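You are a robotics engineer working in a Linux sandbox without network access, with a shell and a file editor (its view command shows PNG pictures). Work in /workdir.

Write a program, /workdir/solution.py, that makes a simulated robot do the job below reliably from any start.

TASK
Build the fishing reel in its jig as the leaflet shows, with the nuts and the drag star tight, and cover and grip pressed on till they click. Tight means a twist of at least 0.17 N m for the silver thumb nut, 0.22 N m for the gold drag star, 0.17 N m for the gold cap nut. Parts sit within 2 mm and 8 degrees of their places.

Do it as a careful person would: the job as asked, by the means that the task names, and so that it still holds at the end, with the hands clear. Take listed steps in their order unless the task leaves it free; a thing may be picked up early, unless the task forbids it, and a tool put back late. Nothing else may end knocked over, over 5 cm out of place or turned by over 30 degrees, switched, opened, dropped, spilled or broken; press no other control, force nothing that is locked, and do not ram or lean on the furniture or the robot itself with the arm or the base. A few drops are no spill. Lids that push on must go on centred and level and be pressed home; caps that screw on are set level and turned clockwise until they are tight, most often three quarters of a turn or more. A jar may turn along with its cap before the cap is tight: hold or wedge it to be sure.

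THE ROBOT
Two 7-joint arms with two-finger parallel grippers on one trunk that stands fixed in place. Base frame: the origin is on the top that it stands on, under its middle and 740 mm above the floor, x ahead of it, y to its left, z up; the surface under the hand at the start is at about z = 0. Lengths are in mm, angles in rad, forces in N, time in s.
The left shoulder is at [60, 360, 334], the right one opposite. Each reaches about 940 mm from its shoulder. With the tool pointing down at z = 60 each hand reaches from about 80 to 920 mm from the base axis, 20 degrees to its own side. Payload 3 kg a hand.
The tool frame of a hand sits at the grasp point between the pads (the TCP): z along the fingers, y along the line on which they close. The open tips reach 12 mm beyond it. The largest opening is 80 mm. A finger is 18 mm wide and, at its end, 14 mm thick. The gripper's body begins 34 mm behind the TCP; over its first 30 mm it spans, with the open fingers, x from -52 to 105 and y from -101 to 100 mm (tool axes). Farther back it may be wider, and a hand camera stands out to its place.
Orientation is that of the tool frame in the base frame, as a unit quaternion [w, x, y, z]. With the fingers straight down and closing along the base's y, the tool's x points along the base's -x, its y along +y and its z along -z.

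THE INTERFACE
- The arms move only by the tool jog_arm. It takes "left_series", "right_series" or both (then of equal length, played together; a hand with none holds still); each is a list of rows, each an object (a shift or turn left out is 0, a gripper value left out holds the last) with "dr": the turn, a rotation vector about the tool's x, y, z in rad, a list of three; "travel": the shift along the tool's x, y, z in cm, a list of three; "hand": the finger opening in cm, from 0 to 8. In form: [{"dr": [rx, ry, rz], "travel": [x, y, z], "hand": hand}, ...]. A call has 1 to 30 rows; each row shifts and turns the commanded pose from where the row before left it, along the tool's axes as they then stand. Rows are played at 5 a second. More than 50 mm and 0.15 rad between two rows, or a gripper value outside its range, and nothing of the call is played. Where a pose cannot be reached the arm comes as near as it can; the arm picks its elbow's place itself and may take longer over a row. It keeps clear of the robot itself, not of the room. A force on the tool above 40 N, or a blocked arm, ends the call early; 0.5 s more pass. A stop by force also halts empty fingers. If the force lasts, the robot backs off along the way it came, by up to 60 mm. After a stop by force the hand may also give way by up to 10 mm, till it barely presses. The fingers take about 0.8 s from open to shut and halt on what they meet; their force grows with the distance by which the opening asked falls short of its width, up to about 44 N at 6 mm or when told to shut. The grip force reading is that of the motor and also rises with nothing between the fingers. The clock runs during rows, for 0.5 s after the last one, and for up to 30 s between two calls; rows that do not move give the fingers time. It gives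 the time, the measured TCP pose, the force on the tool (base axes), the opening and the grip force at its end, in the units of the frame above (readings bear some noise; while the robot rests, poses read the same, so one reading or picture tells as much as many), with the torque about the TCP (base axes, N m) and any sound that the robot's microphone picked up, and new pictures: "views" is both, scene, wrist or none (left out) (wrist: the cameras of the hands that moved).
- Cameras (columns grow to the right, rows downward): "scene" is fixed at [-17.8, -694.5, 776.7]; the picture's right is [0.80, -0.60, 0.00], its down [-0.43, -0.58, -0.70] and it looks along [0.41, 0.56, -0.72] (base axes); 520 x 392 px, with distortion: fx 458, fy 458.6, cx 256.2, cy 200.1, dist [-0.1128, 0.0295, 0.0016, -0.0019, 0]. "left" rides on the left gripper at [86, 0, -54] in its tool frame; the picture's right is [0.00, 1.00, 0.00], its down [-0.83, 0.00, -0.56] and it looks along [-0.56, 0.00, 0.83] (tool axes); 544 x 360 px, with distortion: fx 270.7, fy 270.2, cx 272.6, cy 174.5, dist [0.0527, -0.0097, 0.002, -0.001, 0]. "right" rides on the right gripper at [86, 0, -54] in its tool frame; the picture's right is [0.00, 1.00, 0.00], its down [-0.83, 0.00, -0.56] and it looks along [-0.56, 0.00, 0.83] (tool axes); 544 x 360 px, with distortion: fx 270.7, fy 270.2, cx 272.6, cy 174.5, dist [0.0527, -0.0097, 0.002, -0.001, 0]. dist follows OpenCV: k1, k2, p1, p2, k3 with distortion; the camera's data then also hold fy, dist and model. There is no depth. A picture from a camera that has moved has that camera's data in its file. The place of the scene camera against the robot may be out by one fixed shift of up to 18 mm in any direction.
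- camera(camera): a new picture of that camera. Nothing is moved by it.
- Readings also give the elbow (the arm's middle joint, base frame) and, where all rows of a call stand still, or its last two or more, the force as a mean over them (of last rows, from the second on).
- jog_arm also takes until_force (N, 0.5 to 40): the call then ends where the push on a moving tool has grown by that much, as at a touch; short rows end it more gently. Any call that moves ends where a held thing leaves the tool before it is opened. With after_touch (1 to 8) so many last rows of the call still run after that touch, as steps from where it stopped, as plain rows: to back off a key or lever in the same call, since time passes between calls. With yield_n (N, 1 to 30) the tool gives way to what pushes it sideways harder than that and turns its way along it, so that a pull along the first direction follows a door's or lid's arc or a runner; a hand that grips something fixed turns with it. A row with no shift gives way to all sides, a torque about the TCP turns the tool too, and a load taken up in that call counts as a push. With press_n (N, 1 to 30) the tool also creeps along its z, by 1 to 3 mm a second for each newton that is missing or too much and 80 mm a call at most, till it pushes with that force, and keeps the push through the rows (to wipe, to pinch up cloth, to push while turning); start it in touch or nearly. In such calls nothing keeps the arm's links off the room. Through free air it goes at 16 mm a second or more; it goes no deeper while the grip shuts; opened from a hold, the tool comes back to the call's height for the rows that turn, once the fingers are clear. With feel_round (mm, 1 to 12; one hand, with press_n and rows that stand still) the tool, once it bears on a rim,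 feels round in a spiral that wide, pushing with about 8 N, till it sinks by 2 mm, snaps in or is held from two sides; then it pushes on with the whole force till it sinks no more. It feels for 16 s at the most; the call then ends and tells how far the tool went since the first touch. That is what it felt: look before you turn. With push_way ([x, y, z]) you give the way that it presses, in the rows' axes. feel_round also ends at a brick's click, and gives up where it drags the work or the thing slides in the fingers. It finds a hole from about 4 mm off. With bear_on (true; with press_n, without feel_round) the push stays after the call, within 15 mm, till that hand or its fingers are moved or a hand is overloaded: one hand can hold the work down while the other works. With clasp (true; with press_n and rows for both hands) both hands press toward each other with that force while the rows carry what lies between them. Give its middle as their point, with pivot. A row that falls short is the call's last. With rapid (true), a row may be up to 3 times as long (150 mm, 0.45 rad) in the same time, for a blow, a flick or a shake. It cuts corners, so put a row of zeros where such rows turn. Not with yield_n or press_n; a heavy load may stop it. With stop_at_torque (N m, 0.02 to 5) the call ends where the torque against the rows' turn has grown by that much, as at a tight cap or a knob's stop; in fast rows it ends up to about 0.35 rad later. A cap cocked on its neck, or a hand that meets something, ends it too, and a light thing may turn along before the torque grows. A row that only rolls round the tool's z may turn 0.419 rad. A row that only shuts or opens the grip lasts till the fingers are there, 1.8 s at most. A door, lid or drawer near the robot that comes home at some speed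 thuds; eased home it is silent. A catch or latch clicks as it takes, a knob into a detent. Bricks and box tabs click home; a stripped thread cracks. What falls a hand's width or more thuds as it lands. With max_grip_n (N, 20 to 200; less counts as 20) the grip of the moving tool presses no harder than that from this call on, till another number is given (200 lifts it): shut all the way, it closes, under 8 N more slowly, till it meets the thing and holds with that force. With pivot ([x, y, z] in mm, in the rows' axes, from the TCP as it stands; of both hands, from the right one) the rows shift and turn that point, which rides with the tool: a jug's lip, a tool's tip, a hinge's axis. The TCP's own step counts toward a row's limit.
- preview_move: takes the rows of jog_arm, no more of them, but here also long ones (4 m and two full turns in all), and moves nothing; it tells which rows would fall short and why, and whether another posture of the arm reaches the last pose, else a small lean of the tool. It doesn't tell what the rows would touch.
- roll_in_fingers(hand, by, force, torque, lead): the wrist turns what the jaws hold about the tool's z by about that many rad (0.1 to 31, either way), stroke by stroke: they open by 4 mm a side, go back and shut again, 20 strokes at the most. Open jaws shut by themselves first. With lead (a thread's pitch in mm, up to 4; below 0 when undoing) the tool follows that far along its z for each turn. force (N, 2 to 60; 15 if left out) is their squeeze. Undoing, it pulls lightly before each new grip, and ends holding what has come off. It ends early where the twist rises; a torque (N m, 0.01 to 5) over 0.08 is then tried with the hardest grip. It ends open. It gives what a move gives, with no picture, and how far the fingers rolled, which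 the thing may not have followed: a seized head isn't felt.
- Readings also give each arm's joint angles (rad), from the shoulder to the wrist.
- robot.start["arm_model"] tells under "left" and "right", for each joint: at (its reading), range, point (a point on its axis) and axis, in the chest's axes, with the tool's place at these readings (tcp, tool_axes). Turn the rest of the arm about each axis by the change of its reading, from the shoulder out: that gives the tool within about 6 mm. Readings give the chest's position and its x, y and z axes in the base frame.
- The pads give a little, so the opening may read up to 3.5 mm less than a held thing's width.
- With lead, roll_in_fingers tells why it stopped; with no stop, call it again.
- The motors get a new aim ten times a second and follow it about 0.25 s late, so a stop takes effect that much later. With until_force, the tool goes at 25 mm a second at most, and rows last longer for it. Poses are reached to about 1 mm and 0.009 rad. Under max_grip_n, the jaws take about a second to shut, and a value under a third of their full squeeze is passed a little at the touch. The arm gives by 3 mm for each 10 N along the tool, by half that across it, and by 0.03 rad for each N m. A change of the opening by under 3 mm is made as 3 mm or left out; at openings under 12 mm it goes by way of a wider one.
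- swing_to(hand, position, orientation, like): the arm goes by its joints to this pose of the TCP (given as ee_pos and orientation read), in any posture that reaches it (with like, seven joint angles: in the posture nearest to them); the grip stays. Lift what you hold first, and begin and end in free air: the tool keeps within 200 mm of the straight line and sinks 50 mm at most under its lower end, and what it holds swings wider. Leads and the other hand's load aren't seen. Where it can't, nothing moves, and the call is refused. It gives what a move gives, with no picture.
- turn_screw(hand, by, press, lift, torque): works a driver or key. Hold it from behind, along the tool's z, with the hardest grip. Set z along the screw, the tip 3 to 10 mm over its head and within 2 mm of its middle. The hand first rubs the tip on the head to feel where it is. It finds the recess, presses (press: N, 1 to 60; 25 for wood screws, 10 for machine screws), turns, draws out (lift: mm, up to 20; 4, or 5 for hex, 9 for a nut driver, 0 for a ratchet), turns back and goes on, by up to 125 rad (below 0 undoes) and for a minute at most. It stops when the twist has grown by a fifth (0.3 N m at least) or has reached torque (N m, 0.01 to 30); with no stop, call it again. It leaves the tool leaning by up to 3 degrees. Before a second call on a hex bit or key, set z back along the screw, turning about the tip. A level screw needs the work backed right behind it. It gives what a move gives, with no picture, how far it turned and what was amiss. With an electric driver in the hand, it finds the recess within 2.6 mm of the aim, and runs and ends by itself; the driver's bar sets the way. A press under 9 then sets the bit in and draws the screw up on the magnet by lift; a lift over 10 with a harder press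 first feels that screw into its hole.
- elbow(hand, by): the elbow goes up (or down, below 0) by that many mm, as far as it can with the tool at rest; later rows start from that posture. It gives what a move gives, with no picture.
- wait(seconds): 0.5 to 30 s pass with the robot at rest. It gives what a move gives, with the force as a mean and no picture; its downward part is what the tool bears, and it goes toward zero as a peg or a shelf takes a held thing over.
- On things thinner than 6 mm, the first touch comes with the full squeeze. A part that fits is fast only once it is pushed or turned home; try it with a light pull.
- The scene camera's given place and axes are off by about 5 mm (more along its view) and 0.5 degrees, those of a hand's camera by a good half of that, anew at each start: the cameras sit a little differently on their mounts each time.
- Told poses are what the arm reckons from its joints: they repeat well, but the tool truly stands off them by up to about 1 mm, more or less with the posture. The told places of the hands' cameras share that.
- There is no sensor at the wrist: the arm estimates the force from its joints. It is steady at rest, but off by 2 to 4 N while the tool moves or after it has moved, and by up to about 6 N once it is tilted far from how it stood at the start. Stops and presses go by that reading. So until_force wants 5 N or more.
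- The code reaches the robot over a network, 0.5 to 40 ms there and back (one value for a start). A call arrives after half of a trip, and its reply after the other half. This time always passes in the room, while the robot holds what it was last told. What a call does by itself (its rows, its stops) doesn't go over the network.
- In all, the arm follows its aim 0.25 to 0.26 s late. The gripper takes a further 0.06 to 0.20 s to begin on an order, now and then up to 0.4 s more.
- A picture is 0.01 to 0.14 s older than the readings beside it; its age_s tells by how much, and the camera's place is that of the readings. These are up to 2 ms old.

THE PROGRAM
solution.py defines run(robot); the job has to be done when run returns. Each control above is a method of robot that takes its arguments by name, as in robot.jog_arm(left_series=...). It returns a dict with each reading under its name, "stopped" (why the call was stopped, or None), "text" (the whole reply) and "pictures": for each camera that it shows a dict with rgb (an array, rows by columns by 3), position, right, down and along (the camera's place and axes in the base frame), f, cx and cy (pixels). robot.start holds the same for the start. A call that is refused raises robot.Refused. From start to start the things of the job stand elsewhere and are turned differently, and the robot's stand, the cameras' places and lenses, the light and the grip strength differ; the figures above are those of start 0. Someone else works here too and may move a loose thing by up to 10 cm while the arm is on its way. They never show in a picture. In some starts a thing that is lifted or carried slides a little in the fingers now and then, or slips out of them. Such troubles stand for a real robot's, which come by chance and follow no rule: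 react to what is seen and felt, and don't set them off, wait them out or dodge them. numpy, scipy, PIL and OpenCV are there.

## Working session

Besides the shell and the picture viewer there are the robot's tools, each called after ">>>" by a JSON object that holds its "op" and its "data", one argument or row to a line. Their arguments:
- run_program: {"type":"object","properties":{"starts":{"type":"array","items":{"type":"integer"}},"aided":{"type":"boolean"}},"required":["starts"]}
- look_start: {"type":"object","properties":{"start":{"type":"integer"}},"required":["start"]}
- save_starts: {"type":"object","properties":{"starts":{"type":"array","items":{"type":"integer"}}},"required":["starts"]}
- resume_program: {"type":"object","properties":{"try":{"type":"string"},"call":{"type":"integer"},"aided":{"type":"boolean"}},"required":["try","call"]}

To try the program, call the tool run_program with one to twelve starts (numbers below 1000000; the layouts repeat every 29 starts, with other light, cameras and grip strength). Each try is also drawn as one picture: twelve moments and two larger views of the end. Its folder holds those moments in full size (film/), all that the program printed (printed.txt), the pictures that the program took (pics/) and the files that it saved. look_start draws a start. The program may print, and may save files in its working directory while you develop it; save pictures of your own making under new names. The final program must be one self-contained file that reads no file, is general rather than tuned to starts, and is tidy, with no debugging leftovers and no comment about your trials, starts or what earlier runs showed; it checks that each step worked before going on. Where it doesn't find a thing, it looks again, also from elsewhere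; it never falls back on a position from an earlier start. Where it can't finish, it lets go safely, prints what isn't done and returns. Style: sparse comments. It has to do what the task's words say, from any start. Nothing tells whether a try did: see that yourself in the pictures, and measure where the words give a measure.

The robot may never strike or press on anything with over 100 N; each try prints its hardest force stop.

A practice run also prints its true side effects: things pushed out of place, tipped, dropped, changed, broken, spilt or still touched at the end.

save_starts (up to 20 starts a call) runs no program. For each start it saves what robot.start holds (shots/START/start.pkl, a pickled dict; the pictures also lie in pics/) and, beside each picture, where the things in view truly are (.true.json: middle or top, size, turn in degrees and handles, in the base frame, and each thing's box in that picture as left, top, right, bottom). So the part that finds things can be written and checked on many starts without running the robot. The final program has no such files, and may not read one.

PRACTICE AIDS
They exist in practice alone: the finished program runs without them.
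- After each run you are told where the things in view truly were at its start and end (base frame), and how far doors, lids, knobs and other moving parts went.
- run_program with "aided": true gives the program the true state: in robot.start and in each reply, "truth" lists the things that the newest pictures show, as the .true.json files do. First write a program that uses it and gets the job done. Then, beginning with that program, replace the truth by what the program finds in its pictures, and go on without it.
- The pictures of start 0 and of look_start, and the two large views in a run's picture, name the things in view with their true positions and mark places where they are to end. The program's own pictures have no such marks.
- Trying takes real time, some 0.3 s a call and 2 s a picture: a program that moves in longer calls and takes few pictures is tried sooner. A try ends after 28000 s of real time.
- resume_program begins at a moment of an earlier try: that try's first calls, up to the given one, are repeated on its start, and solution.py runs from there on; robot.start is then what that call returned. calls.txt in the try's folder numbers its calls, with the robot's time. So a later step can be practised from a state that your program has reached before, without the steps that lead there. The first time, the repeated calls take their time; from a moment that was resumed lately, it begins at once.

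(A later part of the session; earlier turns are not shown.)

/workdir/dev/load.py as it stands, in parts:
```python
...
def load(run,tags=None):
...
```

```bash
cd /workdir/dev; cat room.py devlib.py devrun.py show.py; cat /tmp/ed.py
```

```text
def within(points, cloud, margin):
    """Those of the points that lie in the box round the cloud."""
    for axis in (2, 1, 0):
        points = points[(points[:, axis] > cloud[..., axis].min() - margin) & (points[:, axis] < cloud[..., axis].max() + margin)]
    return points


class Thing:
    def __init__(self, kind, place, score=0.0):
        self.kind, self.shape, self.pose, self.score = kind, shape_of(kind), place, score

    @property
    def middle(self):
        return apply(self.pose, self.shape.middle)

    @property
    def points(self):
        return apply(self.pose, self.shape.shell)

    def touches(self, other):
        return (np.linalg.norm(self.middle - other.middle) < self.shape.radius + other.shape.radius + 3
                and cKDTree(other.points).query(self.points[::2], distance_upper_bound=3.5)[0].min() < 3.5)

    def meets(self, other):
        """Whether a good part of either body lies within the other's outline."""
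        return any((apply(inv(b.pose) @ a.pose, a.shape.skin[::5]) @ b.shape.facets[:, :3].T + b.shape.facets[:, 3] < 3)
                   .all(1).mean() > 0.3 for a, b in ((self, other), (other, self)) if np.linalg.norm(a.middle - b.middle) < 90)


class Assembly:
    """Things that sit on each other, as one shape for the fit of edges."""

    def __init__(self, things, place):
        self.members, self.outlooks = [(thing.shape, inv(place) @ thing.pose) for thing in things], []
        self.point = np.vstack([apply(own, shape.point) for shape, own in self.members])
        self.tangent = np.vstack([shape.tangent @ own[:3, :3].T for shape, own in self.members])
        self.length, self.middle = np.hstack([shape.length for shape, _ in self.members]), np.zeros(3)

    def seen_edges(self, eye):
        for earlier, index in self.outlooks:
            if np.linalg.norm(eye - earlier) < 20:
                return index, None
        starts = np.cumsum([0] + [len(shape.point) for shape, _ in self.members])
        index = np.hstack([start + shape.seen_edges(apply(inv(own), eye))[0] for start, (shape, own) in zip(starts, self.members)])
        for start, end, (shape, own) in zip(starts, starts[1:], self.members):
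            points = self.point[index] + 1.5 * unit(eye - self.point[index])
            index = index[(index >= start) & (index < end) | ~shape.hides(apply(inv(own), points), apply(inv(own), eye))]
        self.outlooks.append((eye, index))
        return index, None


class Room:
    """What is known to stand on the bench."""

    def __init__(self):
        self.jig = self.leaflet = None
        self.trunk, self.boards, self.parts, self.built = [Thing("post", pose()), Thing("pole", pose())], [], [], []
        self.mat, self.voids = np.array([[0.0, -500], [630, 590]]), []

    def things(self, without=()):
        return [t for t in (self.jig, self.leaflet, *self.trunk, *self.boards, *self.parts, *self.built)
                if t and t not in without]

    def remove(self, thing):
        for group in (self.parts, self.built):
            group[:] = [t for t in group if t is not thing]

    def seats(self, kind):
        board, spots = SEATS.get(kind, (0, []))
        return apply(self.boards[board].pose, np.reshape(spots, (-1, 3)))

    def floor(self, points, margin=0.0):
        """Height of the flat top under each point."""
        height = np.zeros(points.shape[:-1])
        for slab in filter(None, (*self.boards, self.jig)):
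            (dx, dy, top), local = slab.shape.clouds[0].max(0), np.abs(apply(inv(slab.pose), points))
            height = np.maximum(height, top * ((local[..., 0] < dx + margin) & (local[..., 1] < dy + margin)))
        return height

    def plain_floor(self, thing, same):
        """The height on which a thing must rest squarely, if it has nothing to lean on."""
        for seat in self.seats(thing.kind):
            if np.linalg.norm(thing.middle - thing.shape.middle - seat) < 3.5:
                return None if any(thing.touches(t) for t in self.parts if t is not same) else seat[2]
        heights = np.r_[self.floor(thing.points, 2), self.floor(thing.points, -2)]
        if np.ptp(heights) == 0 and not any(thing.touches(t) for t in self.things([same])):
            return heights[0]

    def wall_distance(self, points):
        return np.minimum(self.mat[1, 0] - points[..., 0], self.mat[1, 1] - points[..., 1])

    def on_bench(self, points):
        return ((points[..., :2] > self.mat[0]) & (points[..., :2] < self.mat[1])).all(-1)

    def points(self, without=()):
        return np.vstack([thing.points for thing in self.things(without)])

    def hand_room(self, tools, gap, points, cap=20.0):
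        """For each tool pose: the hand's distance from things and walls, and its height over the flat tops."""
        room, over = np.full((2, len(tools)), cap)
        for boxes, corners, spare in ((BODY_BOXES, BODY_CORNERS, 1), (FINGER_BOXES, np.vstack(finger_clouds(gap)), 0)):
            corners = from_tools(tools, corners)
            over = np.minimum(over, (corners[..., 2] - self.floor(corners, 2)).min(1) - spare)
            room = np.minimum(room, self.wall_distance(corners).min(1) - 5)
            around = within(points, corners, cap)
            for i in range(0, len(tools) if len(around) else 0, 16):
                near = within(around, corners[i:i + 16], cap)
                if len(near):
                    near = into_tools(tools[i:i + 16], near[::2] if spare and len(near) > 600 else near)
                    if not spare:
                        near[..., 1] = np.abs(near[..., 1]) - gap / 2
                    room[i:i + 16] = np.minimum(room[i:i + 16], box_distance(near, boxes).min(1) - spare)
        return room, over
import pickle, time, traceback, glob, os, sys
np.set_printoptions(suppress=True, precision=2, legacy='1.25', linewidth=200)
NAMES={'brass spool bush':'bush','green braid spool':'spool','reel foot':'foot','frame pillar':'pillar','reel head plate':'head plate','steel pinion':'pinion','brass main gear':'gear','black drag washer':'black washer','steel drag washer':'steel washer','flanged drag sleeve':'sleeve','crank arm':'crank','silver thumb nut':'nut','black gear cover':'cover','gold drag star':'star','gold cap nut':'cap','black crank grip':'grip','reel tail plate':'tail plate'}
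DEV=dict(n=0,step=0,shots=[],t0=time.time(),calls=0,time=0)
def _fmt(a):
    if isinstance(a,(float,np.floating)): return f'{a:.2f}'
    if isinstance(a,(list,tuple)): return '('+' '.join(map(_fmt,a))+')'
    if isinstance(a,np.ndarray): return _fmt(a.tolist())
    return str(a)
def log(*a): open('log.txt','a').write(f"[{DEV['calls']}] "+' '.join(map(_fmt,a))+'\n')
def truth(kind,jig): return [(t['centre']-jig[:3,3],t['size']) for t in DEV['last'].get('truth') or [] if NAMES.get(t['name'])==kind and np.linalg.norm((t['centre']-jig[:3,3])[:2])<70]
def heard(reply): return {k:v for k,v in reply.items() if not k.startswith(('left','right','chest','stopped','time_s','text','pictures','truth'))} or ''
def yaws(kind,arm): return [(t['centre'],t['yaw'],t['tilt']) for t in DEV.get('truth') or [] if NAMES.get(t['name'])==kind and np.linalg.norm((t['centre']-arm.tool[:3,3]))<60]
_call=Arm.call
def _c(self,name,**kw):
    try: r=_call(self,name,**kw)
    except Trouble as e:
        open('trace.txt','a').write(f"  refused {self.hand} {name} {_fmt(kw.get('position',''))} like {_fmt(kw.get('like',''))} from {_fmt(self.joints)} {e}\n"); raise
    DEV['calls']+=1; DEV['last']=r; DEV['truth']=r.get('truth') or DEV.get('truth')
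    if name!='camera':
        o={k:(len(v) if k.endswith('series') else _fmt(v)) for k,v in kw.items() if k not in('hand','orientation')}
        open('trace.txt','a').write(f"{DEV['calls']} {r.get('time_s')} {self.hand} {name} {o} -> {_fmt(self.tool[:3,3])} q {_fmt(self.joints)} F {_fmt(self.read('contact_force'))} gap {self.gap} {heard(r)} {(r['stopped'] or '')[:110]}\n")
    if r.get('stopped') and ('limit' in r['stopped'] or 'block' in r['stopped']): log('!! FORCE',DEV['calls'],self.hand,name,r['stopped'][:120])
    return r
Arm.call=_c
_look=Arm.look
def _rec(self):
    v=_look(self); p=dict(DEV['last']['pictures'][self.hand]); v.raw=p['rgb']; v.n=DEV['n']; DEV['n']+=1
    DEV['shots'].append(dict(p,n=v.n,hand=self.hand,tool=v.tool,gap=v.gap,mount=self.mount.copy(),white=self.white,bare=np.packbits(v.bare),truth=DEV['last'].get('truth'),notes=[],load=self.load and (self.load.kind,self.load_pose))); v.rec=DEV['shots'][-1]
    return v
Arm.look=_rec
def note(view,tag,things): view.rec['notes'].append((tag,[(t.kind,t.pose.copy()) for t in things]))
def flush():
    if DEV['shots']: pickle.dump(DEV['shots'],open(f"shots_{DEV['step']:02d}_{DEV['shots'][0]['n']:03d}.pkl",'wb')); DEV['shots']=[]
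def off_truth(thing,tool=None):
    k={'frame':'head plate'}.get(thing.kind,thing.kind); T=[t for t in DEV.get('truth') or [] if NAMES.get(t['name'])==k]
    if not T: return '-'
    t=min(T,key=lambda t:np.linalg.norm(t['centre']-thing.middle)); d=t['centre']-thing.middle
    return '<'+' '.join(f'{x:.1f}' for x in (d if tool is None else d@tool[:3,:3]))+f" y{t['yaw']} t{t['tilt']}>"
def peek(arm,kind,do):
    if not do or not DEV.get('truth'): return ''
    arm.call('camera',camera=arm.hand); return yaws(kind,arm)
def checkpoint(bench):
    import resource
    bench.arms[0].call('wait',seconds=0.5)
    rd=bench.arms[0].readings; room=bench.room; T=lambda ts:[(t.kind,t.pose) for t in ts]
    st=dict(step=DEV['step'],calls=DEV['calls'],n=DEV['n'],rd={k:v for k,v in rd.items() if k!='pictures'},jig=room.jig.pose,leaflet=room.leaflet.pose,boards=T(room.boards),parts=T(room.parts),built=T(room.built),mat=room.mat,missing=bench.missing,
            arms=[(a.mount,a.white,a.aim) for a in bench.arms],tag='step')
    pickle.dump(st,open(f"state_{DEV['calls']:04d}.pkl",'wb')); log('== STEP',DEV['step'],STEPS[min(DEV['step'],18)].kind,'t',rd['time_s'],'real',time.time()-DEV['t0'],'cpu',time.process_time(),'MB',resource.getrusage(0).ru_maxrss//1000)
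def bench_of(robot,st,start={}):
    class R:
        Refused=getattr(robot,'Refused',Exception)
        def __getattr__(s,k): return getattr(robot,k)
    R.start=dict({**st['rd'],**start},pictures={h:dict(rgb=np.full((360,544,3),99,np.uint8)) for h in('left','right')})
    bench=make_bench(R()); room=bench.room; U=lambda ts:[Thing(k,p) for k,p,*_ in ts]
    room.jig,room.leaflet,room.boards,room.parts,room.built,room.mat=Thing('jig',st['jig']),Thing('leaflet',st['leaflet']),U(st['boards']),U(st['parts']),U(st['built']),st['mat']; bench.missing=st['missing']
    if not any(t.kind=='tail plate' for t in room.built): room.built=[Thing('tail plate',st['jig'])]+[Thing('frame',t.pose) if t.kind=='head plate' else t for t in room.built]
    for a,(m,w,aim,*_) in zip(bench.arms,st['arms']): a.mount,a.white,a.aim=m,w,aim
    return bench
def restore(robot):
    here=os.path.basename(os.getcwd()); pat='*start'+here.split('start')[1] if 'start' in here else '*'
    S=[pickle.load(open(f,'rb')) for f in sorted(glob.glob(f'/workdir/runs/{pat}/state_*.pkl'),key=os.path.getmtime)[::-1][:1500]]
    st=min(S,key=lambda s:abs(s['rd']['time_s']-robot.start['time_s'])/50+sum(np.abs(np.array(s['rd'][k])-robot.start[k]).sum() for k in ('left_joint angles','right_joint angles') if k in robot.start))
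    DEV.update(step=st['step'],calls=st['calls'],n=st['n']); log('resumed',st['step'],st['calls'],st['rd']['time_s'],robot.start.get('time_s'),os.getcwd())
    return bench_of(robot,st,{k:v for k,v in robot.start.items() if k!='pictures'})
LAST=19
def run(robot):
    bench=None
    try:
        if robot.start.get('time_s',1)>0: bench=restore(robot)
        else:
            bench=make_bench(robot); bench.learn(); flush()
            log('mat',bench.room.mat,'jig',bench.room.jig.pose[:2,3],'missing',bench.missing,os.getcwd())
        while DEV['step']<LAST:
            checkpoint(bench); Fitting(STEPS[DEV['step']],bench).complete(); flush(); DEV['step']+=1
        checkpoint(bench)
    except Exception: log(traceback.format_exc())
    flush(); print('end at step',DEV['step'])
    for a in bench.arms: retire(a)
    log('END',DEV['step'],time.time()-DEV['t0'])
# usage: show.py run n1 n2 ... [crop]  -> /tmp/m.png ; without numbers lists the shots
exec(open('/workdir/dev/load.py').read())
np.set_printoptions(suppress=True,legacy='1.25',precision=1,linewidth=200)
def shots(run): return {s['n']:s for f in sorted(glob.glob(f'/workdir/runs/{run}/shots_*.pkl')) for s in pickle.load(open(f,'rb'))}
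def view_of(s):
    v=View(s,s['hand'],s['tool'],s['gap'],s['mount'],s['white']); v.s=s; v.bare=np.unpackbits(s['bare']).reshape(360,544); v.free=v.bare.copy(); return v
if __name__=='__main__' and sys.argv[0].endswith('show.py'):
    S=shots(sys.argv[1]); a=sys.argv[2:]; crop='crop' in a; raw='raw' in a; ns=[int(x) for x in a if x.isdigit()]
    if not ns:
        for n,s in S.items():
            if s['notes'] or 'all' in a: print(n,s['hand'],s['tool'][:3,3],[(t,[k for k,_ in th]) for t,th in s['notes']])
    ims=[]
    for n in ns:
        s=S[n]; v=view_of(s); T=[Thing(k,p) for _,th in s['notes'] for k,p in th]
        if crop and T:
            c=v.project(T[0].middle); r=int(np.clip(1.3*T[0].shape.radius*270/np.linalg.norm(T[0].middle-v.eye),35,130)); sc=max(2,round(240/r))
            im=draw(v,[] if raw else T,sc=sc); x,y=np.clip(c,r,v.size-r).astype(int); im=cv2.resize(im[(y-r)*sc:(y+r)*sc,(x-r)*sc:(x+r)*sc],(480,480),interpolation=cv2.INTER_AREA)
        else: im=draw(v,[] if raw else T)
        im=np.ascontiguousarray(im); cv2.putText(im,f"{n} {' '.join(t for t,_ in s['notes'])}",(4,16),0,0.5,(255,255,0),1); ims.append(im)
    if ims:
        h=max(i.shape[0] for i in ims); w=max(i.shape[1] for i in ims); ims=[np.pad(i,((0,h-i.shape[0]),(0,w-i.shape[1]),(0,0))) for i in ims]; c=min(3,len(ims)) if len(ims)!=4 else 2
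        ims+=[0*ims[0]]*(-len(ims)%c); cv2.imwrite('/tmp/m.png',np.vstack([np.hstack(ims[i:i+c]) for i in range(0,len(ims),c)])[...,::-1])
def state(run,call=None):
    f=sorted(glob.glob(f'/workdir/runs/{run}/state_*.pkl')); st=pickle.load(open(f[-1] if call is None else f'/workdir/runs/{run}/state_{call:04d}.pkl','rb'))
    rd=dict(st['rd'],pictures={h:dict(rgb=np.full((360,544,3),99,np.uint8)) for h in('left','right')}); room=Room(); arms=[Arm(None,rd,h,room) for h in('left','right')]; arms[0].other,arms[1].other=arms[::-1]
    U=lambda ts:[Thing(k,p) for k,p,*_ in ts]
    room.jig,room.leaflet,room.boards,room.parts,room.built,room.mat=Thing('jig',st['jig']),Thing('leaflet',st['leaflet']),U(st['boards']),U(st['parts']),U(st['built']),st['mat']
    return room,arms,st
def sub(f,a,b):
    s=open(f).read(); assert s.count(a)==1,(f,a,s.count(a)); open(f,'w').write(s.replace(a,b))
def between(f,a,b,new):
    s=open(f).read(); i=s.index(a); j=s.index(b,i) if b else len(s); open(f,'w').write(s[:i]+new+s[j:])
```

```bash
cd /workdir; mkdir -p dev/old/ctx9; cp dev/*.py dev/old/ctx9/; for r in 42 47; do echo == $r; awk '/STEP 16/,/STEP 17/' runs/034_start$r/log.txt | cut -c1-260; done
```

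```text
== 42
[1270] == STEP 16 crank t 2083.40 real 3503.49 cpu 472.42 MB 444
[1275] plan crank (219.79 8.00 16.19) 5.00 <0.2 2.0 -1.2 y98.0 t0> False 9.63 left drop 0.00 hold (64.30 1.93 25.50) lean 0.00 cpu 97.44
[1286]   there? 0.91 0.60 0.82 False 0
[1286]   pick shift (-0.07 0.93 -0.62) tilt 3.89 <0.3 1.1 -0.6 y98.0 t0> q (0.89 1.76) (0.31 0.29 0.55 0.43)
[1289]   gap 5.20 5.60 22.00 (0.19 -0.33 -0.25) (2.00 -0.90 2.90)
[1290]    held (-0.49 0.36 -0.27) px 1.50 (0.62 0.51 0.53 0.50) true <-1.7 -0.1 -0.4 y98.0 t4>
[1298]    held (-0.77 0.56 -0.13) px 2.02 (0.54 -0.09 -0.09 -0.11) true <-1.5 -0.3 0.3 y-29.0 t0>
[1300]   set down (468.25 408.62 0.00) 0.35
[1306] plan crank (480.94 427.31 14.86) 0.00 <0.1 -0.3 0.1 y-29.0 t0> True 3.26 left drop 0.00 hold (11.00 0.00 17.00) lean 15.00 cpu 7.45
[1312]   there? 0.78 0.72 1.00 False 0
[1312]   pick shift (0.18 -0.44 0.30) tilt 0.00 <-0.1 0.1 -0.2 y-29.0 t0> q (0.69 2.00) (0.41 0.24 0.38 0.44)
[1315]   gap 17.10 18 16.50 (0.15 0.27 0.36) (0.80 -1.00 2.50)
[1316]    held (0.09 -0.06 -0.69) px 2.15 (0.85 0.52 0.50 0.57) true <0.0 -0.5 0.2 y-29.0 t0>
[1324]    held (0.39 0.25 0.33) px 2.02 (0.72 0.28 0.59 0.59) true <0.4 -0.0 0.4 y87.0 t0>
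[1324]   host frame (-0.12 1.00 0.86) (-0.03 0.03 -0.19) (0.42 0.37 0.30 0.18 0.20) yaw -3.28 <-0.5 -0.1 0.0 y-93.0 t0>
[1326]    held (0.28 0.15 -0.15) px 0.63 (0.82 0.31 0.31 0.32) true <0.6 0.1 -0.1 y87.0 t0>
[1327]    lower 13.01 (-0.30 -0.80 2.10) True 
[1351]    felt nothing
[1352]   inserted (1.19 0.11 16.31) drop 0.00 inside 5.50
[1352] TROUBLE the crank does not go in
[1358]    held (0.24 0.24 -0.41) px 1.32 (0.82 0.29 0.29 0.30) true <0.3 -0.1 -0.2 y90.0 t1>
[1360]   set down (456.50 428.97 0.00) 0.11
[1368] plan crank (480.55 429.07 14.85) 0.00 <-0.6 -0.1 0.1 y90.0 t0> True 3.28 left drop 0.00 hold (11.00 0.00 17.00) lean 15.00 cpu 6.69
[1373]   there? 0.87 0.88 1.00 False 0
[1373]   pick shift (-0.13 0.03 0.29) tilt 0.00 <-0.4 -0.1 -0.1 y90.0 t0> q (0.92 1.90) (0.44 0.47 0.54 0.55)
[1376]   gap 17.40 18 16.70 (0.29 0.02 0.38) (1.00 -1.90 3.80)
[1377]    held (0.17 0.20 -1.04) px 3.27 (0.90 0.59 0.56 0.54) true <-0.4 0.1 0.0 y90.0 t0>
[1383]    held (0.30 -0.14 0.19) px 1.61 (0.85 0.27 0.27 0.26) true <0.2 0.0 -0.4 y-94.0 t0>
[1383]   host frame (0.12 -0.12 0.35) (-0.02 0.02 0.26) (0.40 0.31 0.36 0.20 0.20) yaw -3.02 <-0.6 0.1 -0.3 y-93.0 t0>
[1385]    held (0.19 -0.05 0.30) px 1.79 (0.93 0.33 0.34 0.34) true <0.3 -0.0 -0.0 y-93.0 t0>
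[1386]    lower 0.29 (-0.60 0.30 -0.30) False 
[1386]   inserted (0.19 -0.15 3.29) drop 0.00 inside 5.50
[1392]   host frame (-0.11 0.06 -0.78) (-0.05 -0.14 0.16) (0.36 0.30 0.33 0.20 0.19) yaw -2.85 <-0.4 -0.0 0.5 y-93.0 t0>
[1392]   check (0.29 3.30 4.79 6.22 7.35) (0.45 0.43 0.41 0.39 0.37) 0 (-0.30 -0.20 0.29) true <2.2 -0.9 -2.4 y-93.0 t15>
[1393] == STEP 17 cap t 2309.60 real 3928.80 cpu 604.41 MB 444
== 47
[1185] == STEP 16 crank t 1947.10 real 3387.35 cpu 471.55 MB 446
[1193] plan crank (285.10 -385.62 23.62) 11.44 <-0.1 -0.4 -0.6 y51.0 t14> True 4.43 right drop 0.00 hold (14.00 0.00 15.50) lean 30.00 cpu 15.27
[1204]   there? 0.66 0.86 0.91 False 0
[1204]   pick shift (0.29 -0.37 0.45) tilt 11.07 <-0.4 -0.0 -1.1 y51.0 t14> q (0.83 1.90) (0.17 0.20 0.23 0.47 0.38)
[1207]   gap 17.30 18 16.80 (-0.10 0.02 0.00) (1.80 1.40 3.40)
[1208]    held (0.10 -0.04 -0.31) px 1.91 (0.77 0.59 0.52 0.47) true <-0.4 -0.5 1.0 y51.0 t14>
[1215]    held (0.02 -0.05 -0.10) px 0.73 (0.48 0.35 0.32 0.35) true <-0.0 -0.7 1.3 y87.0 t5>
[1215]   host frame (0.61 0.33 0.43) (-0.01 0.03 0.11) (0.33 0.30 0.27 0.14 0.14) yaw -3.15 <-1.3 0.2 0.6 y-93.0 t0>
[1217]    held (0.05 0.12 0.24) px 1.30 (0.47 0.28 0.42 0.41) true <-0.1 -0.9 1.3 y87.0 t5>
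[1218]    lower 12.15 (2.00 1.10 1.90) True 
[1242]    felt nothing
[1243]   inserted (0.79 0.32 14.15) drop 0.00 inside 5.50
[1243] TROUBLE the crank does not go in
[1249]    held (0.13 0.07 -0.05) px 0.38 (0.49 0.30 0.31 0.34) true <-2.1 -0.4 2.3 y89.0 t12>
[1251]   set down (396.50 4.56 0.00) 1.75
[1258] plan crank (419.57 3.13 14.87) 0.00 <0.4 0.9 0.1 y91.0 t0> True 2.33 right drop 0.00 hold (11.00 0.00 17.00) lean 15.00 cpu 7.53
[1263]   there? 0.92 0.96 1.00 False 0
[1263]   pick shift (0.49 0.04 0.13) tilt 0.00 <-0.1 0.8 -0.0 y91.0 t0> q (0.94 1.97) (0.39 0.43 0.41 0.43)
[1266]   gap 17.50 18 17.30 (0.03 0.10 0.06) (0.80 0.60 2.90)
[1267]    held (0.06 0.16 -0.54) px 2.35 (0.71 0.45 0.46 0.46) true <-0.1 0.1 -0.0 y91.0 t0>
[1268] TROUBLE the crank slipped out
[1281]   found crank (423.69 6.73 14.84) 0.00 1063.68 <0.3 0.3 0.2 y86.0 t0>
[1285] plan crank (423.98 7.20 14.83) 0.00 <0.0 -0.2 0.2 y86.0 t0> True 2.36 right drop 0.00 hold (11.00 0.00 17.00) lean 15.00 cpu 7.22
[1294]   there? 0.81 0.93 1.00 False 0
[1294]   pick shift (0.14 -0.19 0.29) tilt 0.00 <-0.1 -0.0 -0.1 y86.0 t0> q (0.92 2.00) (0.26 0.34 0.43 0.39)
[1297]   gap 17.50 18 17.80 (-0.07 -0.17 -0.15) (1.90 0.70 2.10)
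[1298]    held (0.17 0.35 -0.30) px 1.77 (0.70 0.40 0.42 0.39) true <-0.1 0.3 0.1 y86.0 t0>
[1304]    held (0.15 -0.17 0.24) px 1.98 (0.56 0.43 0.43 0.30) true <0.8 0.3 0.1 y-93.0 t0>
[1304]   host frame (-0.26 0.01 0.20) (0.01 0.00 -0.06) (0.31 0.25 0.26 0.13 0.12) yaw -3.21 <-1.1 0.2 0.4 y-93.0 t0>
[1306]    held (0.24 -0.08 0.14) px 2.21 (0.74 0.56 0.56 0.17) true <1.0 0.1 -0.2 y-93.0 t0>
[1307]    lower 0.07 (2.00 2.40 1.50) False 
[1307]   inserted (0.10 0.49 3.07) drop 0.00 inside 5.50
[1313]   host frame (-0.24 0.22 -0.86) (0.00 0.08 0.06) (0.31 0.27 0.25 0.13 0.13) yaw -3.15 <-0.9 0.0 1.2 y-93.0 t0>
[1313]   check (0.27 4.56 8.51 5.94) (0.39 0.35 0.30 0.32) 0 (-0.17 -0.10 0.27) true <1.6 0.7 -1.5 y-92.0 t15>
[1314] == STEP 17 cap t 2160.20 real 3746.27 cpu 525.18 MB 446
```

```bash
cd /workdir; python3 dev/show.py 034_start42 | grep -n crank | head -40
```

```text
202:243 right [210.4   4.  131.2] [('inspect', ['crank'])]
203:244 right [234.    0.7 129.6] [('inspect', ['crank'])]
204:245 left [254.6  24.5 151.9] [('pick', ['crank'])]
205:246 left [180.3  -0.8  71.4] [('pick', ['crank'])]
206:247 left [179.8   0.3  26.4] [('held', ['crank'])]
207:248 left [498.5 465.   50.3] [('held', ['crank'])]
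208:249 left [499.6 461.3 123.2] [('inspect', ['crank'])]
209:250 left [486.2 438.7 128.9] [('inspect', ['crank'])]
210:251 left [412.4 413.4  72. ] [('pick', ['crank'])]
211:252 left [487.3 438.1  61.8] [('pick', ['crank'])]
212:253 left [487.5 437.9  17.1] [('held', ['crank'])]
214:255 left [220.8 100.7 206.2] [('held', ['crank']), ('host', ['tail plate', 'bush', 'spool', 'foot', 'pillar', 'pillar', 'frame', 'nut', 'nut', 'pinion', 'gear', 'black washer', 'steel washer', 'black washer', 'sleeve', 'cover'])]
215:256 left [220.8 101.6 189.7] [('held', ['crank'])]
216:257 left [467.5 429.   41.7] [('held', ['crank'])]
217:258 left [448.  448.  123.2] [('inspect', ['crank'])]
218:259 left [470.2 423.4 129.1] [('inspect', ['crank'])]
219:260 left [418.4 428.5  71.7] [('pick', ['crank'])]
220:261 left [493.3 428.7  61.6] [('pick', ['crank'])]
221:262 left [493.3 429.1  17.1] [('held', ['crank'])]
223:264 left [220.2 101.8 206.5] [('held', ['crank']), ('host', ['tail plate', 'bush', 'spool', 'foot', 'pillar', 'pillar', 'frame', 'nut', 'nut', 'pinion', 'gear', 'black washer', 'steel washer', 'black washer', 'sleeve', 'cover'])]
224:265 left [220.4 101.7 188.9] [('held', ['crank'])]
225:266 left [258.5 101.1 239.3] [('host', ['tail plate', 'bush', 'spool', 'foot', 'pillar', 'pillar', 'frame', 'nut', 'nut', 'pinion', 'gear', 'black washer', 'steel washer', 'black washer', 'sleeve', 'cover']), ('check', ['crank'])]
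226:267 left [245.2  80.4 239.8] [('host', ['tail plate', 'bush', 'spool', 'foot', 'pillar', 'pillar', 'frame', 'nut', 'nut', 'pinion', 'gear', 'black washer', 'steel washer', 'black washer', 'sleeve', 'cover']), ('check', ['crank'])]
256:297 left [224.7  90.7 259.4] [('host', ['crank'])]
257:298 left [274.5  90.9 220. ] [('held', ['grip']), ('host', ['crank'])]
266:307 right [322.   46.3 240.1] [('host', ['crank'])]
267:308 right [272.1  96.9 230.2] [('held', ['grip']), ('host', ['crank'])]
269:310 right [244.5  96.7 248.6] [('host', ['crank']), ('check', ['grip'])]
270:311 right [272.9  91.9 252.6] [('host', ['crank']), ('check', ['grip'])]
271:312 right [292.  109.2 249.1] [('host', ['crank']), ('check', ['grip'])]
272:313 right [270.5 120.3 249.1] [('host', ['crank']), ('check', ['grip'])]
286:333 left [296.6 144.6 238.3] [('host', ['crank'])]
287:334 left [271.9  94.7 228.4] [('held', ['grip']), ('host', ['crank'])]
330:377 left [321. 116. 239.] [('host', ['crank'])]
331:378 left [271.7  91.6 229.5] [('held', ['grip']), ('host', ['crank'])]
333:380 left [292.6  84.1 248.8] [('host', ['crank']), ('check', ['grip'])]
334:381 left [291.2 108.6 249.3] [('host', ['crank']), ('check', ['grip'])]
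```

```bash
cd /workdir; python3 dev/show.py 034_start42 249 253 255 256 262 265
```

```text
(no output)
```

View /tmp/m.png

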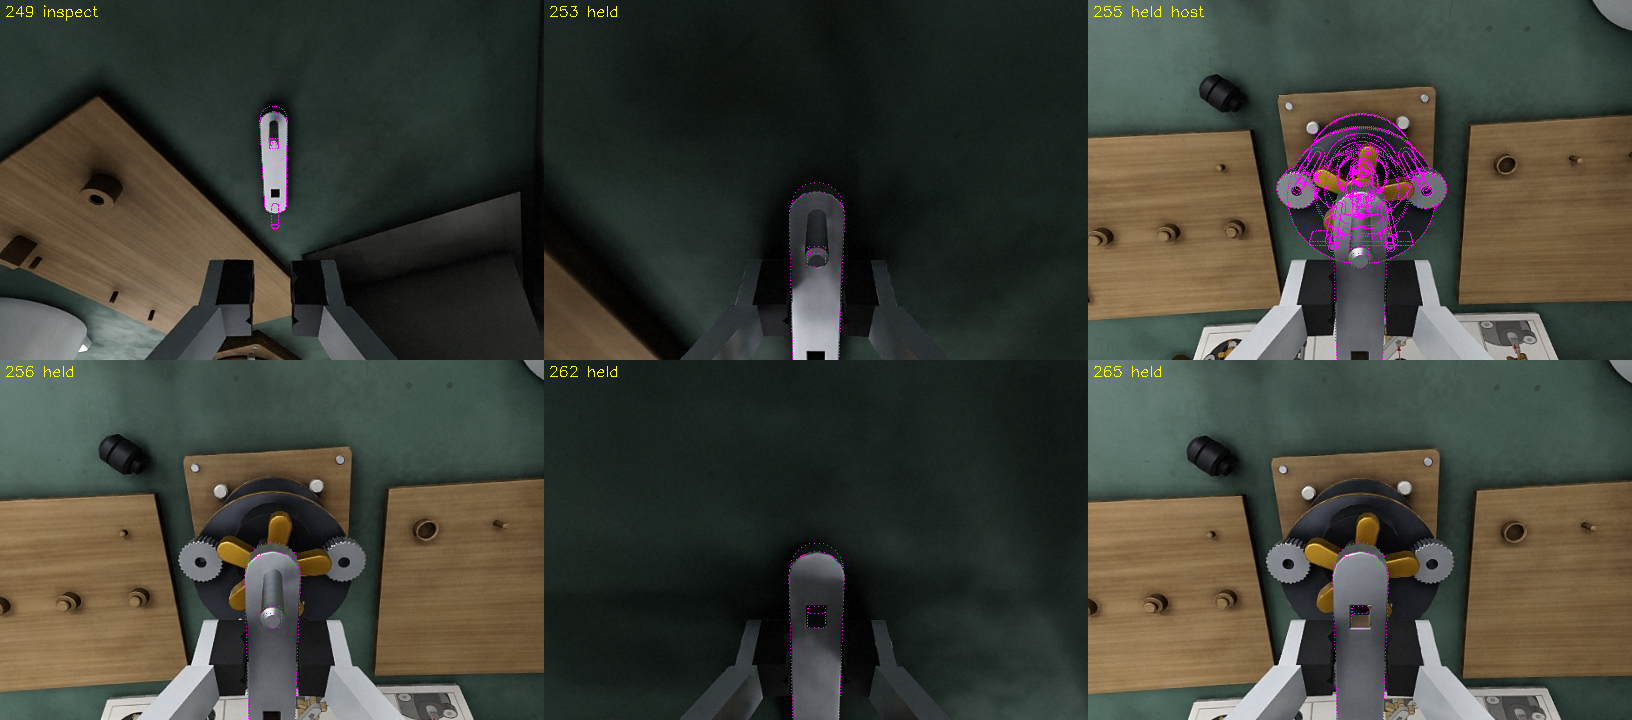

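```bash
cd /workdir; awk '/STEP 14/,/STEP 15/' runs/034_start46/log.txt | cut -c1-220; python3 dev/show.py 034_start46 | grep -n "'cover'\])" | cut -c1-100| head -40; cat dev/load.py; python3 - <<'E'
import pickle,glob
s=pickle.load(open(sorted(glob.glob('/workdir/runs/034_start42/shots_18*'))[0],'rb'))
print([t for t in s[0]['truth'] if 'grip' in t['name']])
E
```

```text
[1005] == STEP 14 cover t 1568.30 real 2820.95 cpu 375.46 MB 442
[1011] plan cover (415.08 2.00 12.52) 0.00 <0.9 -2.0 0.5 y-89.0 t0> True 4.98 left drop 0.00 hold (0.00 0.00 31.00) lean 30.00 cpu 26.41
[1020]   there? 0.72 0.53 1.00 False 0
[1020]   pick shift (0.66 -0.02 0.22) tilt 0.00 <0.3 -2.0 0.3 y-89.0 t0> q (0.66 2.00) (0.34 0.21 0.34 0.34)
[1023]   gap 42.50 43 18.20 (-0.14 -0.16 -0.04) (-1.30 1.00 -1.60)
[1024]    held (0.16 0.16 -0.39) px 0.73 (0.68 0.34 0.34 0.33) true <0.3 -1.8 -0.1 y-89.0 t0>
[1028] TROUBLE the cover slipped out
[1037]   found cover (417.94 -81.70 17.79) 90.72 927.03 <0.1 -0.3 1.2 y-13.0 t90>
[1044] plan cover (416.90 -81.34 18.52) 90.58 <1.1 -0.7 0.5 y-13.0 t90> True 8.12 left drop 0.00 hold (4.42 -8.46 17.50) lean 60.00 cpu 12.34
[1051]   there? 0.70 0.65 1.00 False 0
[1051]   pick shift (0.07 -0.77 0.85) tilt 90.07 <1.0 0.1 -0.4 y-13.0 t90> q (0.74 2.00) (0.21 0.20 0.19 0.35 0.39)
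[1054]   gap 55.40 57 17.70 (0.01 -0.59 0.04) (-0.60 0.90 -0.50)
[1055]    held (-0.39 0.41 -0.10) px 1.51 (0.58 0.37 0.38 0.40) true <-0.8 0.9 0.9 y-13.0 t90>
[1061]    held (0.53 0.29 0.13) px 1.72 (0.72 0.59 0.59 0.58) true <-0.0 0.3 0.6 y86.0 t180>
[1061]   host frame (-0.52 -0.36 0.11) (-0.01 0.07 -0.02) (0.32 0.19 0.26 0.14 0.17) yaw -3.42 <-0.3 0.6 0.1 y-93.0 t0>
[1063]    held (0.44 0.34 -0.01) px 1.48 (0.71 0.60 0.59 0.56) true <0.3 1.0 1.2 y86.0 t180>
[1064]    lower 21.61 (-3.30 -0.20 1.60) True 
[1088]    felt nothing
[1089]   inserted (0.25 -0.60 21.51) drop 0.00 inside 12.80
[1089] TROUBLE the cover does not go in
[1097]    held (0.51 0.34 0.20) px 1.84 (0.82 0.51 0.53 0.52) true <-0.3 0.8 1.5 y31.0 t155>
[1099]   set down (381.72 168.98 19.04) 0.75
[1110] plan cover (387.91 162.14 22.44) 180.00 <0.1 -0.1 0.6 y35.0 t180> False 8.16 left drop 3.00 hold (3.00 0.00 7.00) lean 30.00 cpu 19.88
[1116]   there? 0.71 0.44 1.00 False 0
[1116]   pick shift (0.12 -0.52 0.61) tilt 180.00 <-0.0 0.4 -0.0 y35.0 t180> q (0.54 1.97) (0.30 0.33 0.38 0.31 0.25)
[1119]   gap 42.90 43 19.10 (-0.25 -0.19 -0.26) (-1.60 -0.30 -0.60)
[1120]    held (-0.34 -0.12 -0.17) px 1.16 (0.81 0.42 0.09 0.03) true <-0.3 0.0 0.2 y35.0 t180>
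[1124] TROUBLE the left arm was stopped: stopped (left hand): the held thing left the tool; the commanded pose is now the measured one
[1134]   found cover (397.32 212.68 22.40) 0.00 1164.37 <-0.3 -0.7 0.6 y-7.0 t0>
[1139] plan cover (397.00 212.43 22.46) 0.00 <-0.0 -0.4 0.5 y-7.0 t0> True 5.10 left drop 0.00 hold (0.00 0.00 31.00) lean 30.00 cpu 21.39
[1147]   there? 0.78 0.69 1.00 False 0
[1147]   pick shift (0.36 -0.23 0.42) tilt 0.00 <-0.4 -0.2 0.1 y-7.0 t0> q (0.68 2.00) (0.53 0.38 0.44 0.44)
[1150]   gap 42.50 43 18.10 (-0.22 0.06 -0.15) (-1.40 -0.40 -0.70)
[1151]    held (-0.03 0.21 -0.44) px 1.11 (0.69 0.34 0.34 0.28) true <-0.2 0.6 -0.3 y-7.0 t0>
[1158]    held (-0.34 -0.33 0.25) px 0.89 (0.82 0.74 0.73 0.50) true <-0.6 -0.5 0.1 y-93.0 t0>
[1158]   host frame (0.31 0.51 0.30) (0.01 -0.01 0.30) (0.35 0.24 0.21 0.15 0.14) yaw -3.12 <0.4 0.1 -0.2 y-93.0 t0>
[1160]    held (-0.50 -0.19 0.39) px 0.54 (0.78 0.68 0.68 0.48) true <-0.3 0.0 0.1 y-93.0 t0>
[1161]    lower 1.68 (-2.00 -1.70 4.10) False 
[1162]   inserted (0.22 -0.49 1.68) drop 0.00 inside 12.80
[1170]    press (0.08 -0.15 1.70) (-2.50 -0.70 2.30)  None
[1171]    press (0.08 -0.25 1.70) (-3.20 0.40 5.40)  None
[1172]    press (-0.02 -0.45 1.60) (-3.70 1.40 8.10)  None
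[1173]    press (-0.12 -0.45 1.50) (-4.10 2.20 10.70)  None
[1174]    press (-0.12 -0.35 1.40) (-4.60 3.50 14.10)  None
[1175]    press (-0.02 -0.35 1.40) (-4.90 2.00 15.40)  None
[1176]    press (-0.02 -0.55 1.30) (-5.40 4.60 18.50)  None
[1177]    press (-0.52 0.05 0.40) (-6.90 5.00 19.40) {'heard': 'snap'} None
[1178]    press (-0.52 0.05 0.40) (-6.10 6.50 21.60)  None
[1179]    press (-0.52 0.05 0.40) (-6.60 6.40 23.20)  None
[1186]   host frame (0.01 -0.29 -0.50) (-0.03 -0.07 0.01) (0.32 0.19 0.20 0.13 0.13) yaw -3.11 <0.5 0.4 0.4 y-93.0 t0>
[1186]   check (0.35 4.21 5.67 7.63) (0.84 0.50 0.45 0.41) 0 (-0.23 -0.22 0.35) true <0.2 -0.4 -0.5 y-93.0 t0>
[1187] == STEP 15 star t 1904.90 real 3634.63 cpu 491.00 MB 442
158:195 left [416.1  30.2 111.6] [('inspect', ['cover'])]
159:196 left [402.9   8.  114.7] [('inspect', ['cover'])]
160:197 left [433.1  74.8  86. ] [('pick', ['cover'])]
161:198 left [408.4  -0.3  76.4] [('pick', ['cover'])]
162:199 left [408.7   0.2  31.2] [('held', ['cover'])]
163:203 left [444.2 -66.7 116.9] [('inspect', ['cover'])]
164:204 left [430.7 -74.3 120.2] [('inspect', ['cover'])]
165:205 left [403.  -55.6 117.5] [('inspect', ['cover'])]
166:206 left [464.8 -86.2 112.2] [('pick', ['cover'])]
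167:207 left [415.3 -86.3  73. ] [('pick', ['cover'])]
168:208 left [415.5 -86.9  28.3] [('held', ['cover'])]
170:210 left [264.1  -6.6 174.3] [('held', ['cover']), ('host', ['tail plate', 'bush', 'spool', 'foo
171:211 left [263.2  -6.9 141.3] [('held', ['cover'])]
172:212 left [383.9 164.6  63.3] [('held', ['cover'])]
173:213 left [416.  180.4 129. ] [('inspect', ['cover'])]
174:214 left [405.2 165.5 132.5] [('inspect', ['cover'])]
175:215 left [416.9 119.7 119.4] [('inspect', ['cover'])]
176:216 left [410.9 215.2  82.9] [('pick', ['cover'])]
177:217 left [385.1 165.7  73.2] [('pick', ['cover'])]
178:218 left [385.6 165.4  28.9] [('held', ['cover'])]
179:222 left [423.3 198.4 121.3] [('inspect', ['cover'])]
180:223 left [397.5 198.1 124.7] [('inspect', ['cover'])]
181:224 left [346.8 130.   96.5] [('pick', ['cover'])]
182:225 left [395.8 205.1  86. ] [('pick', ['cover'])]
183:226 left [396.5 204.6  41.4] [('held', ['cover'])]
185:228 left [257.9   1.9 187.9] [('held', ['cover']), ('host', ['tail plate', 'bush', 'spool', 'foo
186:229 left [259.5   2.3 154.7] [('held', ['cover'])]
187:230 left [288.6  14.5 188.1] [('host', ['tail plate', 'bush', 'spool', 'foot', 'pillar', 'pillar
188:231 left [269.5  -2.9 192.1] [('host', ['tail plate', 'bush', 'spool', 'foot', 'pillar', 'pillar
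194:237 right [216.4  52.2 207. ] [('host', ['tail plate', 'bush', 'spool', 'foot', 'pillar', 'pilla
195:238 right [266.2   1.1 196.4] [('held', ['star']), ('host', ['tail plate', 'bush', 'spool', 'foo
197:240 right [274.8 -20.2 216.6] [('host', ['tail plate', 'bush', 'spool', 'foot', 'pillar', 'pilla
198:241 right [257.7  -0.9 220.6] [('host', ['tail plate', 'bush', 'spool', 'foot', 'pillar', 'pilla
204:247 left [202.1  26.4 217.4] [('host', ['tail plate', 'bush', 'spool', 'foot', 'pillar', 'pillar
205:248 left [276.2   1.6 206.9] [('held', ['crank']), ('host', ['tail plate', 'bush', 'spool', 'foo
207:250 left [308.8   0.4 239.9] [('host', ['tail plate', 'bush', 'spool', 'foot', 'pillar', 'pillar
208:251 left [281.3   5.  244.1] [('host', ['tail plate', 'bush', 'spool', 'foot', 'pillar', 'pillar
243:286 right [258.9  78.  217.4] [('host', ['tail plate', 'bush', 'spool', 'foot', 'pillar', 'pilla
244:287 right [259.2   2.2 207.6] [('held', ['cap']), ('host', ['tail plate', 'bush', 'spool', 'foot
246:289 right [271.9 -20.1 239.9] [('host', ['tail plate', 'bush', 'spool', 'foot', 'pillar', 'pilla
# dev: build Views from recorded shots
import pickle,sys,time,glob,os,json
for f in 'geo shape parts steps view hand kin room arm match find scout plan'.split(): exec(open(f'/workdir/dev/{f}.py').read())
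sys.path.insert(0,'/workdir/dev'); from mos import mosaic
NAMES={'brass spool bush':'bush','green braid spool':'spool','reel foot':'foot','frame pillar':'pillar','reel head plate':'head plate','steel pinion':'pinion','brass main gear':'gear','black drag washer':'black washer','steel drag washer':'steel washer','flanged drag sleeve':'sleeve','crank arm':'crank','silver thumb nut':'nut','black gear cover':'cover','gold drag star':'star','gold cap nut':'cap','black crank grip':'grip'}
RUNS=['010_start8','010_start14']+[f'011_start{k}' for k in (0,4,5,8,9,11,12,16,17,18)]
def load(run,tags=None):
    k=int(run.split('start')[1]); S=pickle.load(open(f'/workdir/runs/{run}/shots.pkl','rb')); st=pickle.load(open(f'/workdir/shots/{k}/start.pkl','rb'))
    ch={h:Chain(st['arm_model'][h],np.array(st['chest position']),st['chest axes']) for h in('left','right')}
    M={h:np.eye(4) for h in ch}; V=[]
    for n,s in enumerate(S):
        if tags and s['tag'] not in tags: continue
        h=s['cam']; v=View(s,h,s['tools'][h],s['gaps'][h],M[h],white_of(st['pictures'][h])); v.s=s; v.tag=s['tag']; v.n=n
        for c in finger_clouds(v.gap): v.cover(v.bare,apply(v.tool,c),4)
        for g in ch:
            _,b,r=link_balls(ch[g],ch[g].solve(s['tools'][g],swivel=0.)[0])
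            for p,q in list(zip(b[0],r))[:15]: v.cover(v.bare,p+q*OUTLOOKS[::5],4)
        V.append(v)
    return V,M
def draw(v,things,im=None,sc=1,col=(255,0,255)):
    if im is None: im=cv2.resize(v.s['rgb'],None,fx=sc,fy=sc,interpolation=cv2.INTER_CUBIC)
    for t in things:
        i=t.shape.seen_edges(apply(inv(t.pose),v.eye))[0]; P=apply(t.pose,t.shape.point[i]); P=P[apply(inv(v.frame),P)[:,2]>5]
        for x,y in np.round((v.project(P)+.5)*sc-.5).astype(int):
            if 0<=x<im.shape[1] and 0<=y<im.shape[0]: im[y,x]=col
    return im
def scene(run,tags):
    V,M=load(run,tags); c=pickle.load(open(f'/workdir/runs/{run}/cal.pkl','rb'))
    for h in M: M[h][:]=c['M'][h]
    room=Room(); st=pickle.load(open(f'/workdir/shots/{run.split("start")[1]}/start.pkl','rb')); room.arms=[Arm(None,st,h,room) for h in('left','right')]; room.arms[0].other,room.arms[1].other=room.arms[::-1]; room.jig=Thing('jig',c['jig']); room.leaflet=Thing('leaflet',c['lf']); room.boards=[Thing(k,p) for k,p in zip(('left board','right board'),c['B'])]
    y=c['jig'][1,3]; room.mat=np.array([[0,y-600],[700,y+600]])
    for v in V:
        for a,b in (((700,-900),(700,y+600)),((-200,y+600),(700,y+600)),((-200,y-600),(700,y-600))):
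            for p,q in zip(np.linspace(a,b,12)[:-1],np.linspace(a,b,12)[1:]):
                o=np.array([0,-400,0.]) if a[1]==y-600 and b[1]==a[1] else Z*280
                v.cover(v.bare,np.array([[*p,0],[*q,0],[*p,0]+o,[*q,0]+o]),1)
    return V,room
def truth_of(V): return list({(t['name'],tuple(t['centre'])):t for v in V for t in v.s['truth'] or [] if t['name'] in NAMES}.values())
[]
```

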